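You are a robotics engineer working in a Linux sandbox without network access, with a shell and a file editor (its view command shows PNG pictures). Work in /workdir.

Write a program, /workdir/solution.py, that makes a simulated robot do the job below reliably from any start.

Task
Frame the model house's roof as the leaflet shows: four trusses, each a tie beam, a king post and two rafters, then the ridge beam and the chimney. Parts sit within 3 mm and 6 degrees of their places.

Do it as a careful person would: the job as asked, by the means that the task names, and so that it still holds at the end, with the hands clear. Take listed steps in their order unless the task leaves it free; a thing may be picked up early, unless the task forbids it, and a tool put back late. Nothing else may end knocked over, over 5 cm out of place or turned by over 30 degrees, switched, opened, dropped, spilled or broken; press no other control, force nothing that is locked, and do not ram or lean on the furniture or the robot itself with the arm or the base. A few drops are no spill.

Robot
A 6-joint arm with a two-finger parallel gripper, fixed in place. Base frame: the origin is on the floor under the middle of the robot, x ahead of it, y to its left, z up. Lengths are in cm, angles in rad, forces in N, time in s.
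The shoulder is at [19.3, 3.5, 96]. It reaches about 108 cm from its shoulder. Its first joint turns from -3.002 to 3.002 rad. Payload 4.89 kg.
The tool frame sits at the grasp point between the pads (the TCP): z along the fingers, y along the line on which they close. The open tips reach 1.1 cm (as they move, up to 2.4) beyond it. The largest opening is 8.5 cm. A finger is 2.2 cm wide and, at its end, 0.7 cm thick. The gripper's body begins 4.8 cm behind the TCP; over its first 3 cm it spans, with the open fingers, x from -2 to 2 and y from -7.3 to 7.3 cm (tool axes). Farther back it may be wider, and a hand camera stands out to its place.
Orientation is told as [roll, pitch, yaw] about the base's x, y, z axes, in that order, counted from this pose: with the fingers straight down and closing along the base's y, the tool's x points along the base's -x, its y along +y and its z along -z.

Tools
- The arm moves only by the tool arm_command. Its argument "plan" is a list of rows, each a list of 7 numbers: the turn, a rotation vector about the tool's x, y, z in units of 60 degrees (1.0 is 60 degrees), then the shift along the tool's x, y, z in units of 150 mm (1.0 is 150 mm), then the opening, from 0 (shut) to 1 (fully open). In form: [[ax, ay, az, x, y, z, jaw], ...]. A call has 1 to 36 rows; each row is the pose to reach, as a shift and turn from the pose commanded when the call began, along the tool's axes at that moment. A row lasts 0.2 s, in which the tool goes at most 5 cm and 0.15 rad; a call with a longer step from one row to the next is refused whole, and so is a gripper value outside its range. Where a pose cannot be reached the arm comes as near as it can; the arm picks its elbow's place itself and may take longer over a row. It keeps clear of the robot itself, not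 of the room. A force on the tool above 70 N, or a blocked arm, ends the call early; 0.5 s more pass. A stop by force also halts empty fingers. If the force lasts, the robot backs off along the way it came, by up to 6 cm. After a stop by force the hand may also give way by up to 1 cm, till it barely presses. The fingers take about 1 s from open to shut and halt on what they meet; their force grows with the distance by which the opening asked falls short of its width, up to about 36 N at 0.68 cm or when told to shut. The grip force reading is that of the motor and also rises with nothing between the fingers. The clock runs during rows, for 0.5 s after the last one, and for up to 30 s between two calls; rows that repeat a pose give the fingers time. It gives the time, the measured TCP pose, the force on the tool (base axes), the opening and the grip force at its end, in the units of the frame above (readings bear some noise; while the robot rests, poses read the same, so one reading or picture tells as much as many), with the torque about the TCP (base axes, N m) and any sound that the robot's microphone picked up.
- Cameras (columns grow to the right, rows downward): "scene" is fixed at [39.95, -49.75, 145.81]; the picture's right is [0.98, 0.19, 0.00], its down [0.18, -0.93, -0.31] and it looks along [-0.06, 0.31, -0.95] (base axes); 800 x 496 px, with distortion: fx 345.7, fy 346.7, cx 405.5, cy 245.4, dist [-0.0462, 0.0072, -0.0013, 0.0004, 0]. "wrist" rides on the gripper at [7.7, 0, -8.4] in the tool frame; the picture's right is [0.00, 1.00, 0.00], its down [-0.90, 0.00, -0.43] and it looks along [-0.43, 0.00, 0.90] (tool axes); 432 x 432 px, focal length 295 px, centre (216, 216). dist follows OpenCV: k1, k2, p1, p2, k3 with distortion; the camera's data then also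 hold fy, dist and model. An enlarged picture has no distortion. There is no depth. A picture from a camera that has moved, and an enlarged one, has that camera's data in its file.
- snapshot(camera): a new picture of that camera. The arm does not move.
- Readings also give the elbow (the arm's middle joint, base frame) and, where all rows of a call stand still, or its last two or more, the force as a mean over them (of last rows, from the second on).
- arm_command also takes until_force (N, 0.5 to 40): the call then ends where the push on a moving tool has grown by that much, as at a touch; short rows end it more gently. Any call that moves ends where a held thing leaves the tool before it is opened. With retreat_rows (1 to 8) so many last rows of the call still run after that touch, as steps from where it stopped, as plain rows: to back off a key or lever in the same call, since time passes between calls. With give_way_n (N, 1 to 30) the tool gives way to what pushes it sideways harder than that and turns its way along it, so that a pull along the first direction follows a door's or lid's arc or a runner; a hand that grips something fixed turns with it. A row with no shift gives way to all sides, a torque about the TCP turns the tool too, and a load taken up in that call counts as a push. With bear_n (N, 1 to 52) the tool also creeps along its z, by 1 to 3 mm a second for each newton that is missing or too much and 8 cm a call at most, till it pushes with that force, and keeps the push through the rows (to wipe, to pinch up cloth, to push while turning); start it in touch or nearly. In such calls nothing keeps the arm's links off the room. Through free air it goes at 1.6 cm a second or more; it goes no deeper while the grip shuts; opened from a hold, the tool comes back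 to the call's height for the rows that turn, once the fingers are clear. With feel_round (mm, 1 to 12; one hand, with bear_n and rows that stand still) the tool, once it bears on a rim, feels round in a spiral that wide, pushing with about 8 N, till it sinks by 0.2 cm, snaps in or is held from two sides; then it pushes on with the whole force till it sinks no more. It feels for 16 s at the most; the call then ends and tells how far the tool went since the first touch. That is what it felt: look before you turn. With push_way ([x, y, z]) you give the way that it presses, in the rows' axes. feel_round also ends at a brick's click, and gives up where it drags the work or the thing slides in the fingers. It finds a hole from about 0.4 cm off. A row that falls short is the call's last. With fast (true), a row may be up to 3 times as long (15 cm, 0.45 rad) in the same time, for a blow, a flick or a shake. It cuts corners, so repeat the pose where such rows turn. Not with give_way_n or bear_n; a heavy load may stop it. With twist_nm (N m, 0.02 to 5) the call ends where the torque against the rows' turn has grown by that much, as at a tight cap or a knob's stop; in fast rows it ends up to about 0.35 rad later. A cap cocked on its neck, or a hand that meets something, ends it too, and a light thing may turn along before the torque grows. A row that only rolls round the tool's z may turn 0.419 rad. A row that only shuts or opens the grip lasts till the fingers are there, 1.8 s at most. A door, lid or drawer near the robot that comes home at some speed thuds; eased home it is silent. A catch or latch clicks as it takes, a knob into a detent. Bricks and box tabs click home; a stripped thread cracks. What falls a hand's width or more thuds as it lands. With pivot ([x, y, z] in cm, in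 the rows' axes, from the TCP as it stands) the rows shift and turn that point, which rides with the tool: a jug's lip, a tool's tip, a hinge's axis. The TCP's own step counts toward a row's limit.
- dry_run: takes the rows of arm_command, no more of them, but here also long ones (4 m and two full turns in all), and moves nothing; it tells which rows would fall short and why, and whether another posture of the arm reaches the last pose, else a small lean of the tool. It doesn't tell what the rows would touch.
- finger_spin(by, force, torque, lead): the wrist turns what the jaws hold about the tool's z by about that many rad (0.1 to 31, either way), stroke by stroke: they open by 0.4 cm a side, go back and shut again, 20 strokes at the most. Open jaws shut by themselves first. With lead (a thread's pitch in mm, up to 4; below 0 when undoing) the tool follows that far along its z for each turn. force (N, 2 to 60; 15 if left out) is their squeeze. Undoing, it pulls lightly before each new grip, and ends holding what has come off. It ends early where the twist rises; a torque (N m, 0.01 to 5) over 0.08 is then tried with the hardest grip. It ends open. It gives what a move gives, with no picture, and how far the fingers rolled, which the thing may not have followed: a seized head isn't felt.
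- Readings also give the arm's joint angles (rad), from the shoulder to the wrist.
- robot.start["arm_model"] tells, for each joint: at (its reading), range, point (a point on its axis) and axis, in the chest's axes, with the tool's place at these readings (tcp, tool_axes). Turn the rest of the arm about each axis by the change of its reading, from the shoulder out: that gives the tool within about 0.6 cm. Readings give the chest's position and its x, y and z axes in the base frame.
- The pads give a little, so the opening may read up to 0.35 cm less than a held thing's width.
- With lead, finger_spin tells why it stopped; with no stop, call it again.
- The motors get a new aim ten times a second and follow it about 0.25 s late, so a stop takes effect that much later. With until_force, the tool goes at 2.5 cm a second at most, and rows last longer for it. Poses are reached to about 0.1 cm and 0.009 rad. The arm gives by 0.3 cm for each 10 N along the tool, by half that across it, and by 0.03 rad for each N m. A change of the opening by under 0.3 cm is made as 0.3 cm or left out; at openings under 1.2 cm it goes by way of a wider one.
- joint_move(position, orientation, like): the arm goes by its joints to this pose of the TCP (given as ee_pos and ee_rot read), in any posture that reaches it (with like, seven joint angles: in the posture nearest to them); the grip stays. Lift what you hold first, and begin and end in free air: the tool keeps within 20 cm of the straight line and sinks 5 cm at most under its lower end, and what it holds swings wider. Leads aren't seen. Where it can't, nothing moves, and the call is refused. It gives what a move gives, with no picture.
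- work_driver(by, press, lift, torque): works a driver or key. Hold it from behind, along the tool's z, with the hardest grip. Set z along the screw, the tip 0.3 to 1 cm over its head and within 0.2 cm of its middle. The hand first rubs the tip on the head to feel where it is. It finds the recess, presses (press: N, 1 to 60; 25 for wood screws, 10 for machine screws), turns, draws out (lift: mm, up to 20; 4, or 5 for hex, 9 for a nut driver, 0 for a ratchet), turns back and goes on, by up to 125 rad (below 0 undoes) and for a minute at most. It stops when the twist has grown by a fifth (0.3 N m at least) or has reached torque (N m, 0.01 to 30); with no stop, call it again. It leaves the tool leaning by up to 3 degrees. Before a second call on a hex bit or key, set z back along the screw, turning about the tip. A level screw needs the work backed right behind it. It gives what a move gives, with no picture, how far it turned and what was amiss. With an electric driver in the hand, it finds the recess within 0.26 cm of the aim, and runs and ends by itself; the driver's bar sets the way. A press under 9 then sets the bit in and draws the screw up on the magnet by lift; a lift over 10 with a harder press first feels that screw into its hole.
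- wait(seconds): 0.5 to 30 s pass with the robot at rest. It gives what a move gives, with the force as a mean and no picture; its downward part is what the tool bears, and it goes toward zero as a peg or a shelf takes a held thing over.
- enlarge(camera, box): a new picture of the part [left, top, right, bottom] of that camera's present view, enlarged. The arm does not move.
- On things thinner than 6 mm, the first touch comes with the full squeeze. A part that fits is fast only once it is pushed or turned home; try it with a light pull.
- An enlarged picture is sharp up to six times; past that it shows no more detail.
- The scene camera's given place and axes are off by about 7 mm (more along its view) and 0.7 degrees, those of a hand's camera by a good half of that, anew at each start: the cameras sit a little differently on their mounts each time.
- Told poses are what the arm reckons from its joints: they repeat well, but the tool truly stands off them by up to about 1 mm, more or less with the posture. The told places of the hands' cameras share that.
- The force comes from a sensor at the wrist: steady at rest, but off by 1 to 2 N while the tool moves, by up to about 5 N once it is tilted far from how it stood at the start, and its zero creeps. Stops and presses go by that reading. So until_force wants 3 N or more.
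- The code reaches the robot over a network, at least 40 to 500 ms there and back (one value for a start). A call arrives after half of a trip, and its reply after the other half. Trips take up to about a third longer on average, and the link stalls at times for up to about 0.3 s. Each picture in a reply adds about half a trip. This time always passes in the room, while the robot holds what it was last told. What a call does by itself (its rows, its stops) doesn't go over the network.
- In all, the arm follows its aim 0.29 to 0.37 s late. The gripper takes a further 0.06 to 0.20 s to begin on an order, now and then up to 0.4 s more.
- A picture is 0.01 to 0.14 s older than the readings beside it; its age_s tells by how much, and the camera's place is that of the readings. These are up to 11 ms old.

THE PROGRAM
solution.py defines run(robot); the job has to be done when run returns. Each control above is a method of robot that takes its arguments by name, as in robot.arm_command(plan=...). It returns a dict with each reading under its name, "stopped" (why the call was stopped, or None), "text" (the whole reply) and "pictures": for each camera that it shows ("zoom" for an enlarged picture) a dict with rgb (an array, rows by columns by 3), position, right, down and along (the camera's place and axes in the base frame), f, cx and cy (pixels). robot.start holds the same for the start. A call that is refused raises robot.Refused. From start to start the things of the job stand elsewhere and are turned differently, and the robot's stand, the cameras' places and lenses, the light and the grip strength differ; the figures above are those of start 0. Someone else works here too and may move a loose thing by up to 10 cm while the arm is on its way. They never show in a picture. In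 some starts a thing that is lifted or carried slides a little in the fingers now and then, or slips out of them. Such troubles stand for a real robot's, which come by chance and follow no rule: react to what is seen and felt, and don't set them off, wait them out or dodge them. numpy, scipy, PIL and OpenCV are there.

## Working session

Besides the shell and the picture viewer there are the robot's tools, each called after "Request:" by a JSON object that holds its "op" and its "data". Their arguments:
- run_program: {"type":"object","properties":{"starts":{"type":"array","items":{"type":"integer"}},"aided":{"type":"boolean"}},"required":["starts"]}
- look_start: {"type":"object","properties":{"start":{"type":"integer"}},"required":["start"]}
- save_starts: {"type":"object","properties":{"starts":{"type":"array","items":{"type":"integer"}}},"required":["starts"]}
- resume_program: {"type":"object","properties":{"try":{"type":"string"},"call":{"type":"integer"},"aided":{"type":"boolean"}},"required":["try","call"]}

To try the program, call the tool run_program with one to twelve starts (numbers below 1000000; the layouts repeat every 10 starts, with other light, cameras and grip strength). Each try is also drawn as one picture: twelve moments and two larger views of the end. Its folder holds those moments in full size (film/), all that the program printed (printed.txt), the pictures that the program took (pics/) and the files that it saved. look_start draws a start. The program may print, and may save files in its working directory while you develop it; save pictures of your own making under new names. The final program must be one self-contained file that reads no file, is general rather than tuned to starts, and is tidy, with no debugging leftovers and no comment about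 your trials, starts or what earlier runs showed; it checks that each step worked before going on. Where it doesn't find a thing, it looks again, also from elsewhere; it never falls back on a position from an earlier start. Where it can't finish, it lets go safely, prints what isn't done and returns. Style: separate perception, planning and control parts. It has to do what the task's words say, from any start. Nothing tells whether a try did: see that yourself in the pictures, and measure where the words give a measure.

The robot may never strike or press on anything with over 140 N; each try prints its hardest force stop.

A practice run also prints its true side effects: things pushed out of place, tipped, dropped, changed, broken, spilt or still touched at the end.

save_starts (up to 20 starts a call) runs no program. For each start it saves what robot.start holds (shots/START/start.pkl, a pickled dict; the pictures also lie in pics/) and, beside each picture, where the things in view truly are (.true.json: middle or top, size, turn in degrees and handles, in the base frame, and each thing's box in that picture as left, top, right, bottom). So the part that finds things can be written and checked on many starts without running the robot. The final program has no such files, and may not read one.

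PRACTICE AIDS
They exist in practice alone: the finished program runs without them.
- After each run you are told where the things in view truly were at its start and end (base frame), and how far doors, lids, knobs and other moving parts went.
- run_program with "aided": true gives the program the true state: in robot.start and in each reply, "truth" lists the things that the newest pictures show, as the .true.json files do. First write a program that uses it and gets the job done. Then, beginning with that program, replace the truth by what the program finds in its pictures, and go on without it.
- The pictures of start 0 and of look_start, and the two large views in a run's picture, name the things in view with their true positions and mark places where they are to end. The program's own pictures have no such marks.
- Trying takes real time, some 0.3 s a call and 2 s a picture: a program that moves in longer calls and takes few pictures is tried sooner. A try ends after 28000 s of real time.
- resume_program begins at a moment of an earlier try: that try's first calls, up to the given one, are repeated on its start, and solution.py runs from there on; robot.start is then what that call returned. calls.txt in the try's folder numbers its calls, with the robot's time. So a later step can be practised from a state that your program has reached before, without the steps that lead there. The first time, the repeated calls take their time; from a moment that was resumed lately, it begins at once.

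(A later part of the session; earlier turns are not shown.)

```bash
cd /workdir && cat src/50_plan.py src/60_control.py
```

```text
# ======================================================================================================
# Planning: grasps, and routes by which a part gets to its place
# ======================================================================================================

HOVER, LIFT = 6.5, 3.0
HOP_COST, RETURN_COST = 2.0, 3.0
PLAYS = (1.6, 0.8)
ARRIVING, LEAVING = range(2)
BAR = unit((FOOT_KNEE - HEAD_KNEE, 0, -RAFTER_RISE))
BAR_MIDDLE, BAR_DEPTH = np.array([(FOOT_KNEE + HEAD_KNEE) / 2, 0, 0]), RAFTER_BLOCK * np.cos(RAFTER_SLOPE)
BLOCK_MIDDLES = [(s * (RAFTER_END - 1), 0, -s * (RAFTER_TOP - RAFTER_BLOCK / 2)) for s in (1, -1)]
# Where the pads can take a part: (point, closing direction, width).
GRIPS = {"tie": [((x, 0, 0), axis, 1.4) for x in (-7.5, -4.5, -1.7, 1.7, 4.5, 7.5) for axis in (Y, Z)],
         "ridge": [((x, 0, 0), axis, width) for x in (-6, -2, 2, 6) for axis, width in ((Y, 1.5), (Z, RIDGE_HEIGHT))],
         "post": [((0, 0, 7.6), X, 1.48), ((0, 0, 7.6), Y, 1.4), ((0, 0, 4.5), Y, 1.4)],
         "chimney": [((0, 0, z), axis, width) for z in (6, 8, 10) for axis, width in ((X, 2.76), (Y, 3.56))]
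         + [((0, 0, 12.2), X, 3.2), ((0, 0, 12.2), Y, 4.0)],
         "rafter": [(BAR_MIDDLE + along * BAR, axis, width) for along in (-1.6, 0, 1.6)
                    for axis, width in ((Y, 1.4), (np.cross(BAR, Y), BAR_DEPTH))]
         + [(middle, axis, width) for middle in BLOCK_MIDDLES for axis, width in ((Y, 1.4), (Z, RAFTER_BLOCK))]}


def alike(A, B):
    distance, angle = apart(A, B)
    return distance < 1.5 and angle < 0.3


class Grasp:
    """The tool's pose in a part's frame, the width between the pads, and what speaks against it."""

    def __init__(self, T, width, cost=0.0):
        self.T, self.width, self.cost = T, width, cost
        self.hull = apply(T, hand_hull(round(width + PLAYS[1], 2)))


@functools.lru_cache(None)
def grasps_of(kind):
    """All grasps that have enough of a part between the pads and leave the rest of it clear of the hand."""
    shape, found = SHAPES[kind], []
    pad = np.array([(x, 0, -z) for x in np.arange(-1, 1.1, 0.2) for z in np.arange(0.1, 3.8, 0.2)])
    for (point, closing, width), side in itertools.product(GRIPS[kind], (1, -1)):
        across = frame(side * closing, unit(np.cross(closing, Y if abs(closing[1]) < 0.5 else X)), point)
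        width = round(width, 2)
        for angle, depth in itertools.product(np.arange(0, 360, 15), (2.0, 1.2, 0.5, 0.2, -0.05, -0.4, -0.9)):
            tips = across @ turn(Y, angle * DEG) @ shift(0, 0, depth)
            held = pad[np.all([shape.depth(apply(tips, pad + s * (width / 2 - 0.03) * Y)) < 0 for s in (1, -1)], axis=0)]
            area, T = 0.04 * len(held), tips @ shift(0, 0, -fingertip(width))
            if area < 1.05:
                continue
            points = apply(inv(T), shape.surface)
            between = (np.abs(points[:, 0]) < 1.1) & (points[:, 2] < fingertip(width))
            if np.abs(points[between, 1]).max() > width / 2 + 0.04 or hand_distance(points, round(width + 0.3, 2), 1) < 0 or any(
                    hand_distance(points + back * Z, round(width + PLAYS[1], 2), 1) < 0 for back in (1.5, 3, 4.5)):
                continue
            lever = np.linalg.norm(apply(tips, held.mean(0)) - shape.centre)
            unseen = (points[:, 0] - 7.7 - 0.15 * (points[:, 2] + 8.4)).max() > 0
            end_on, deep = max(0, points[:, 2].max() - 9), max(0, -held[:, 2].mean() - 1.5)
            found.append(Grasp(T, width, 1.6 / min(area, 4.5) + 0.1 * lever + 0.3 * unseen + 0.2 * end_on + 0.3 * deep))
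    return found


class Station:
    """A pose in which a part can be set down, in its support's frame.

    The part sits in the support by the depth. Once let go, it shifts by the sag, in its own frame.
    """

    def __init__(self, local, support=None, depth=0.0, cost=0.0, place=None, sag=np.eye(4)):
        self.local, self.support, self.depth, self.cost, self.place, self.sag = local, support, depth, cost, place, sag

    @property
    def T(self):
        return self.local if self.support is None else self.support.T @ self.local

    @property
    def settled(self):
        return Station(self.T @ self.sag, depth=self.depth)

    @property
    def berth(self):
        return self.support.T[:3, :3] @ self.place.berth if self.place else np.zeros(3)


class Hop:
    """One carry: the grasp, the openings for taking and for leaving the part, and where it goes."""

    def __init__(self, grasp, to_take, to_leave, station):
        self.grasp, self.to_take, self.to_leave, self.station = grasp, to_take, to_leave, station


class Planner:
    """Chooses viewpoints, grasps and resting places from what the scene holds."""

    def __init__(self, kinematics, lens, scene):
        self.kinematics, self.lens, self.scene = kinematics, lens, scene
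        self.failed = []

    def space(self, without=None):
        bodies = [body for body in self.scene.bodies + self.scene.lost if body is not without]
        return Space(self.kinematics, bodies, self.scene.table)

    def way(self, A, B, gap):
        """Legs that lead the hand and its load from A to B; None if there are none."""
        space = self.space()
        space.kinematics = self.kinematics.setting_out(A)
        return space.way(A, B, gap, self.scene.load)

    def overhead(self, bearing, outward, sideways, height):
        """A pose with the fingers down and the camera looking away from the robot."""
        position = apply(shift(*self.kinematics.base[:2], 0) @ turn(Z, bearing), (outward, sideways, height))
        return shift(position) @ turn(Z, self.kinematics.bearing(position)) @ DOWN

    def survey(self, start, gap, stagger):
        """Poses over the table around the house, row by row from the corner that is nearest to the start."""
        house, space, rows = self.scene.house.middle, self.space(), []
        bearing, reach = self.kinematics.bearing(house), np.linalg.norm((house - self.kinematics.base)[:2])
        side = 1 if self.kinematics.bearing(start[:3, 3]) < bearing else -1
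        for row, outward in enumerate(reach + np.array((-20, -2, 16)) + 9 * stagger):
            for sideways in (np.arange(-48, 49, 24) + 16 * stagger * (-1) ** row) * side * (-1) ** row:
                poses = (self.overhead(bearing, share * outward, share * sideways, self.scene.table + 32)
                         for share in (1.0, 0.94, 0.88, 0.82, 1.15))
                rows += itertools.islice((T for T in poses if space.room(T, gap, self.scene.load) > 2.5), 1)
        return rows

    def has_failed(self, tools):
        """For each of some tool poses, how often one much like it has led to a setback."""
        return sum(((np.linalg.norm(tools[:, :3, 3] - T[:3, 3], axis=1) < 2.0) & (np.abs(tools[:, :3, 1] @ T[:3, 1]) > 0.9)
                    & (tools[:, :3, 2] @ T[:3, 2] > 0.9) for T in self.failed), np.zeros(len(tools)))

    def viewpoints(self, points, count, distance, start, gap, subject=None, taken=()):
        """Tool poses that show some points from different sides, in the upper half of the picture."""
        middle, space, points = (points.min(0) + points.max(0)) / 2, self.space(), scattered(points, 16)
        blockers = [body for body in self.scene.bodies if subject is None or subject not in (body, body.bearer)]
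        sight = self.lens.seat[:3, :3] @ unit((0, -0.27, 1))
        bearing, options = self.kinematics.bearing(middle), []
        for tilt, around in [(0, 0), *itertools.product((20, 38), range(0, 360, 45))]:
            way = apply(turn(Z, bearing + around * DEG) @ turn(Y, tilt * DEG), Z)
            shown = 1 - np.any([body.shape.hides(body.T, middle + 40 * way, points) for body in blockers] or [0], axis=0).mean()
            for yaw in (0, -70, 70):
                level = turn(Z, bearing + yaw * DEG) @ DOWN
                axis = np.cross(level[:3, :3] @ sight, -way)
                turned = turn(unit(axis), np.arcsin(np.linalg.norm(axis))) @ level
                for farther in (1.0, 1.25, 1.5):
                    T = shift(middle + farther * distance * way - apply(turned, self.lens.seat[:3, 3])) @ turned
                    if space.room(T, gap, self.scene.load) > 2.5 and not self.has_failed(T[None])[0]:
                        options.append((T, way, (0.1 + shown) / farther ** 0.5))
                        break
        chosen, ways = [], [unit(view.T[:3, 3] - middle) for view in taken]

        def worth(option):
            T, way, shown = option
            novelty = min([np.linalg.norm(way - other) for other in ways] + [0.8]) if ways else way[2] - 0.2
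            return shown ** 2 * novelty - 0.06 * apart(T, ([start] + chosen)[-1])[1]

        while options and len(chosen) < count:
            T, way, _ = max(options, key=worth)
            chosen, ways = chosen + [T], ways + [way]
        return chosen

    def sockets(self, kind, space):
        """The ways in which a part can be stood in an empty square socket."""
        floors = [(holder, shift(0, 0, HOLDER_TOP - SOCKET_DEPTH), 0.0) for holder in self.scene.of_kind("holder")]
        floors.append((self.scene.house, shift(SOCKET_X, 0, SOCKET_TOP - SOCKET_DEPTH), 3.0))
        for (support, floor, cost), quarter, end in itertools.product(floors, range(4), range(len(STANDING[kind]))):
            standing, lean = STANDING[kind][end], LEANS.get((kind, support.kind), (0, 0))[end]
            station = Station(floor @ turn(Z, quarter * np.pi / 2) @ standing, support, SOCKET_DEPTH, cost,
                              sag=inv(standing) @ turn(Y, lean) @ standing)
            rim = (support.T @ floor)[2, 3] + SOCKET_DEPTH
            if all(space.load_room(SHAPES[kind], shift(0, 0, rise) @ station.T, rim + 0.2) > 0.6 for rise in (0, 2, 4)):
                yield station

    def inland(self, points):
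        """How far points lie within the stretch of the table that is known to be there."""
        return -(points[..., :2] @ self.scene.ground.equations[:, :2].T + self.scene.ground.equations[:, 2]).max(-1)

    def free_spots(self, space, count=3):
        """Points on the table, well within reach, that are farthest from all things."""
        low, high = self.scene.ground.min_bound, self.scene.ground.max_bound
        grid = np.array(list(itertools.product(np.arange(low[0], high[0], 1.5), np.arange(low[1], high[1], 1.5))))
        strain = np.maximum(np.abs(np.linalg.norm(grid - self.kinematics.base[:2], axis=1) - 65) - 15, 0)
        room = np.minimum(cKDTree(space.coarse[:, :2]).query(grid)[0], self.inland(grid) + 2) - 0.2 * strain
        for _ in range(count):
            spot = grid[room.argmax()]
            room[np.linalg.norm(grid - spot, axis=1) < 10] = -np.inf
            yield spot

    def lying_places(self, kind, space):
        """The ways in which a part can be laid on a free stretch of the table; one that fits no socket may stand on end."""
        shape, faces = SHAPES[kind], resting_faces(kind, 0.2 if STANDING[kind] else 0.05)
        for spot, face, eighth in itertools.product(self.free_spots(space), faces, range(8)):
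            turned = turn(Z, eighth * np.pi / 4) @ inv(frame(np.cross(face[:3], (1, 2, 3)), -face[:3])) @ shift(-shape.centre)
            T = shift(*spot, self.scene.table - apply(turned, shape.corners)[:, 2].min()) @ turned
            if space.load_room(shape, T, self.scene.table) > 1.5:
                yield Station(T, cost=1.0)

    def estimates(self, stations, grasps):
        """For each station and grasp, what speaks against the two as far as can be told without looking at the room."""
        size, found = max(len(grasp.hull) for grasp in grasps), []
        holds, hulls = np.array([grasp.T for grasp in grasps]), np.array([np.resize(grasp.hull, (size, 3)) for grasp in grasps])
        for station in stations:
            tools, lowest = station.T @ holds, (hulls @ station.T[2, :3]).min(1) + station.T[2, 3]
            lean = np.arccos(np.clip(-tools[:, 2, 2], -1, 1))
            camera_below = np.maximum(-tools[:, 2, 0], 0)
            if station.support:
                camera_below = 2 * camera_below + 60 * np.maximum(camera_below - 0.86, 0)
            found.append(np.where((lean < 80 * DEG) & (lowest > self.scene.table + 0.16),
                                  0.8 * lean ** 2 + 0.8 * camera_below + 4 * self.has_failed(tools), np.inf))
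        return found

    def rate(self, space, station, grasp):
        """What the lack of room costs at a station, and the opening with which the hand comes or goes."""
        T, best = station.T @ grasp.T, (np.inf, None)
        if space.hand_room(T, round(grasp.width + PLAYS[1], 2)) < 0.04:
            return best
        carrying = space.least_room([shift(0, 0, rise) @ T for rise in (0.0, 1.0, 2.2, station.depth + LIFT)], grasp.width)
        for play in PLAYS if carrying > (0.3 if station.place else 0.1) else ():
            gap = round(grasp.width + play, 2)
            room = min(carrying, play / 2, space.least_room(
                [shift(0, 0, 0.3) @ T] + [T @ shift(0, 0, -back) for back in (1.2, 2.6, 4.5)], gap))
            if room > 0.05 and space.hand_room(T @ shift(0, 0, -HOVER), gap) > 0.7:
                best = min(best, (0.4 / (room + 0.1), gap))
            if room >= 0.5:
                break
        return best

    def route(self, part, places, held=None, by_table=False):
        """The cheapest hops that take a part to one of the places, and their cost.

        The part rests in the scene, or it is held by the given grasp. The room at a station is only looked
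        into once a route would lead through it.
        """
        space = self.space(part)
        goals = [Station(T, self.scene.house, place.depth, 0.0, place) for place in places for T in place.poses]
        strays = Space(self.kinematics, [body for body in self.scene.loose_parts() if body is not part], self.scene.table)
        goals = [goal for goal in goals if min(strays.load_room(part.shape, shift(0, 0, rise) @ goal.T) for rise in (0, 2, 4)) > 0.1]
        sockets = [socket for socket in self.sockets(part.kind, space) if held or not alike(socket.T, part.T)]
        stations = [Station(part.T), *goals, *sockets, *(self.lying_places(part.kind, space) if by_table else ())]
        sides = stations, [station.settled for station in stations]
        grasps = grasps_of(part.kind) + [held] * (held is not None)
        plain = np.array([self.estimates(side, grasps) for side in sides])
        cost, opening = plain + 0.55, np.full(plain.shape, np.nan)
        cost[ARRIVING, 0] = np.inf
        if held:
            cost[LEAVING, 0], cost[LEAVING, 0, -1], opening[LEAVING, 0] = np.inf, 0.0, 0.0
            cost[LEAVING, 1:, -1] = np.inf
        fees = np.array([grasp.cost for grasp in grasps]) + HOP_COST
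        tolls = np.array([station.cost + RETURN_COST * sum(alike(station.T, T) for T in part.stays) for station in stations])
        is_goal = np.array([station.place is not None for station in stations])
        for _ in range(1500):
            value = np.where(is_goal, 0.0, np.inf)
            for _ in range(4):
                arriving = cost[ARRIVING] + value[:, None]
                leaving = cost[LEAVING] + arriving.min(0) + fees
                value = np.where(is_goal, 0.0, leaving.min(1) + tolls)
            if not np.isfinite(value[0]):
                break
            here, hops, rated = 0, [], True
            while not is_goal[here] and rated:
                ranked = [g for g in np.argsort(leaving[here])[:8] if np.isfinite(leaving[here, g])]
                g, there = ranked[0], arriving[:, ranked[0]].argmin()
                hops.append(Hop(grasps[g], opening[LEAVING, here, g], opening[ARRIVING, there, g], stations[there]))
                rated = not np.isnan(hops[-1].to_take + hops[-1].to_leave)
                for k in () if rated else ranked:
                    for side, s in ((LEAVING, here), (ARRIVING, arriving[:, k].argmin())):
                        if np.isnan(opening[side, s, k]) and np.isfinite(cost[LEAVING, here, k]):
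                            lack, gap = self.rate(space, sides[side][s], grasps[k])
                            cost[side, s, k], opening[side, s, k] = plain[side, s, k] + lack, gap or 0.0
                here = there
            if rated:
                return hops, value[0]
        return None, np.inf

    def queue(self, kind, latest):
        """The loose parts of a kind with what speaks against taking each, in the order in which to try them.

        What lies on the house or on top goes first, and then what lies nearest to the house.
        """
        house, found = self.scene.house, []
        for part in [part for part in self.scene.loose_parts() if part.kind == kind]:
            others = Space(self.kinematics, [body for body in self.scene.loose_parts() if body is not part], self.scene.table)
            covered = any(others.load_room(part.shape, shift(0, 0, rise) @ part.T) < -0.25 for rise in (0.8, 1.8, 3.0))
            on_house = house.shape.depth(apply(inv(house.T), [(*part.middle[:2], self.scene.table + 0.5)]))[0] < 0
            distance = np.linalg.norm((part.middle - house.middle)[:2]) - 30 * (part.middle[2] - self.scene.table > 1.0)
            found.append((10 * covered - 10 * on_house - 5 * (part is latest), distance, part))
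        return [(part, toll) for toll, _, part in sorted(found, key=lambda entry: entry[:2])]

    def lookout(self, station, gap):
        """From where to look at a station first: so high that the load would clear its support even if that had been moved."""
        load, space = self.scene.load, self.space()
        T = station.T @ inv(load.T)
        near = shift(station.berth + (station.depth + LIFT) * Z) @ T
        if station.support is None:
            return near
        top = max(body.corners[:, 2].max() for body in self.scene.bodies if station.support in (body, body.bearer))
        lowest = apply(near, np.vstack([hand_hull(gap), load.corners]))[:, 2].min()
        high = self.kinematics.raised(near, max(0.0, top + 1 - lowest))
        return high if high is not None and space.room(high, gap, load) > 0.3 else near

    def over_free_table(self, gap):
        """A tool pose that holds the load as low-lying as can be, a little above a free stretch of the table."""
        load, space, options = self.scene.load, self.space(), []
        for spot, yaw, lean in itertools.product(self.free_spots(space), range(0, 360, 45), range(-60, 61, 15)):
            turned = turn(Z, yaw * DEG) @ DOWN @ turn(Y, lean * DEG)
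            middle = apply(turned, load.middle)
            height = middle[2] - apply(turned, np.vstack([hand_hull(gap), load.corners]))[:, 2].min()
            T = shift((*spot, self.scene.table + height + 5) - middle) @ turned
            room = space.room(shift(0, 0, -3) @ T, gap, load)
            options.append((height + 0.01 * abs(lean) + 5 * max(0, 1.5 - room) + 4 * self.has_failed(T[None])[0], T))
        return min(options, key=lambda option: option[0])[1]

    def slides(self, part, space):
        """Shifts along which a part could be drawn over what it lies on, those first after which most grasps reach it."""
        least, found = min(space.load_room(part.shape, part.T, self.scene.table), 0.2) - 0.2, []
        inland, grasps = min(self.inland(part.middle), 0) - 0.5, grasps_of(part.kind)[::3]
        for way in rings(0, 0, [(1, 0)], 12):
            for length in range(1, 13):
                station = Station(shift(length * way) @ part.T)
                if space.load_room(part.shape, station.T, self.scene.table) < least or self.inland(part.middle + length * way) < inland:
                    break
                if length % 3 == 0:
                    likely = np.flatnonzero(np.isfinite(self.estimates([station], grasps)[0]))
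                    reaching = sum(np.isfinite(self.rate(space, station, grasps[k])[0]) for k in likely)
                    found.append((np.sqrt(reaching) - 0.05 * length, length * way))
        return [travel for _, travel in sorted(found, key=lambda pair: -pair[0])]

    def drag(self, part):
        """For a part that no grasp reaches: a tool pose with the shut fingertips on top of it, and the shift that frees it."""
        space, back, touches = self.space(part), inv(part.T), []
        for point in np.unique([point for point, _, _ in GRIPS[part.kind]], axis=0):
            eye = apply(part.T, point) + 30 * Z
            top = eye - Z * min(part.shape.meet(k, apply(back, eye), -back[:3, 2]) for k in range(part.shape.block_count))
            for yaw, lean in itertools.product(range(0, 360, 30), (0, 15, -15, 30, -30, 45)):
                T = shift(top) @ turn(Z, yaw * DEG) @ DOWN @ turn(Y, lean * DEG) @ shift(1.1 * np.sign(lean), 0, -fingertip(0))
                touches.append((np.linalg.norm(top - part.middle) + 0.03 * abs(lean) + 4 * self.has_failed(T[None])[0], T))
        touches = [T for _, T in sorted(touches, key=lambda touch: touch[0])
                   if space.least_room([shift(0, 0, rise) @ T for rise in (0, 2, 5)], 0.0) > 0.3]
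        for travel, T in itertools.product(self.slides(part, space) if touches else (), touches):
            if space.least_room(straight(T, shift(travel) @ T, 1.5), 0.0) > 0.3:
                return T, travel
        return None


# ======================================================================================================
# Control
# ======================================================================================================

MAX_ROWS, ROW_SHIFT, ROW_TURN = 36, 4.4, 0.13
GUARD_FORCE = 12.0


class Setback(Exception):
    """A step did not work out. The scene holds what is known of the outcome, so the job can go on from there."""


class Slip(Setback):
    """What the fingers held has left them."""


class NoWay(Setback):
    """The arm has no clear way to a pose, and has not set out for it."""


def eased(poses):
    """Rows along closely spaced poses that ease in and out, in as many runs as their number calls for."""
    effort = np.cumsum([0] + [max(np.divide(apart(A, B), (ROW_SHIFT, ROW_TURN))) + 1e-9 for A, B in zip(poses[:-1], poses[1:])])
    runs = int(np.ceil(effort[-1] / (MAX_ROWS - 3)))
    length = effort[-1] / runs
    rows = np.arange(int(np.ceil(length)) + 2) + 0.5
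    speed = np.minimum(1, np.minimum(rows, len(rows) - rows) / 2)
    for run in range(runs):
        marks = np.interp(length * (run + np.cumsum(speed) / speed.sum()), effort, np.arange(len(poses)))
        yield [blend(poses[int(k)], poses[min(int(k) + 1, len(poses) - 1)], k % 1) for k in marks]


class Arm:
    """Sends moves to the robot, and keeps its last readings and the aim from which the next rows count."""

    def __init__(self, robot):
        self.robot, self.reading = robot, robot.start
        self.aim, self.doubt, self.opening, self.held_width = self.tool, 0.5, min(self.gap, FULL_GAP), 0.0

    @property
    def tool(self):
        turned = Rotation.from_euler("xyz", self.reading["ee_rot"]).as_matrix()
        return pose(turned, self.reading["ee_pos"]) @ DOWN

    @property
    def gap(self):
        return self.reading["finger_gap"]

    def send(self, poses, **options):
        """One call; tells whether the tool got to the last of the poses."""
        back = inv(self.aim)
        plan = [[*(rotation_vector(back @ T) / (60 * DEG)).tolist(), *((back @ T)[:3, 3] / 15).tolist(),
                 float(self.opening / FULL_GAP)] for T in poses]
        self.reading = self.robot.arm_command(plan=plan, **options)
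        if self.gap < self.held_width - 0.6:
            self.lose_aim()
            raise Slip("a part slipped out of the fingers")
        distance, angle = apart(self.tool, poses[-1])
        if self.reading["stopped"] or distance > 0.6 or angle > 0.04:
            self.lose_aim()
            return False
        if apart(self.aim, poses[-1])[0] > 0.5:
            self.aim, self.doubt = blend(poses[-1], self.tool, self.doubt), max(0.2, self.doubt / (1 + self.doubt))
        else:
            self.aim = poses[-1]
        return True

    def lose_aim(self):
        """After a stop the aim is only known to be near the tool; the next moves tell it better."""
        self.aim, self.doubt = self.tool, 0.9

    def follow(self, legs, safe_height):
        """Goes along legs of closely spaced poses; tells whether it got to the end.

        A leg that ends below the safe height stops at a touch, unless it leads upwards.
        """
        calls, start = [], self.aim
        for leg in legs:
            guarded = leg[-1][2, 3] < min(safe_height, start[2, 3] + 0.5 * apart(start, leg[-1])[0])
            options = {"until_force": GUARD_FORCE} if guarded else {}
            for rows in eased([start, *leg]):
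                if calls and calls[-1][1] == options and len(calls[-1][0]) + len(rows) <= MAX_ROWS:
                    calls[-1][0].extend(rows)
                else:
                    calls.append((rows, options))
            start = leg[-1]
        return all(self.send(rows, **options) for rows, options in calls)

    def feel(self, *targets, force=4.0, step=0.5):
        """Goes straight from target to target in short rows until something resists; tells whether it got to the last."""
        poses = [T for A, B in zip((self.aim, *targets), targets) for T in straight(A, B, step, 0.04)]
        return all(self.send(poses[k:k + MAX_ROWS], until_force=force) for k in range(0, len(poses), MAX_ROWS))

    def rise(self, height):
        return height <= 0 or self.feel(shift(0, 0, height) @ self.aim, force=20)

    def draw_back(self, distance):
        return self.feel(self.aim @ shift(0, 0, -distance), force=8)

    def press(self, T, force, step):
        """Pushes down to T; tells by how much the upward force grew, and the torque about the pads' axis."""
        before = self.reading
        self.feel(T, force=force, step=step)
        force, torque = (np.subtract(self.reading[name], before[name]) for name in ("wrist_force", "wrist_torque"))
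        return force[2], abs(torque @ T[:3, 1])

    def feel_round(self):
        """Bears down on a rim and feels round for the hole."""
        self.send([self.aim] * 2, bear_n=8.0, feel_round=3.0, push_way=(-self.aim[2, :3]).tolist())
        self.lose_aim()

    def rub(self, T, force):
        """Goes straight to T while bearing down on what lies under the fingertips."""
        self.send([self.aim] * 4 + straight(self.aim, T, 0.4), bear_n=force, push_way=(-self.aim[2, :3]).tolist())
        self.lose_aim()

    def grip(self, opening):
        self.opening, self.held_width = opening, 0.0
        self.send([self.aim] * 3)

    def photograph(self, zoom, centre):
        if zoom < 1.15:
            return self.robot.snapshot(camera="wrist")["pictures"]["wrist"]
        half = 216 / zoom
        u, v = np.clip(centre, half, 432 - half).tolist()
        return self.robot.enlarge(camera="wrist", box=[u - half, v - half, u + half, v + half])["pictures"]["zoom"]
```

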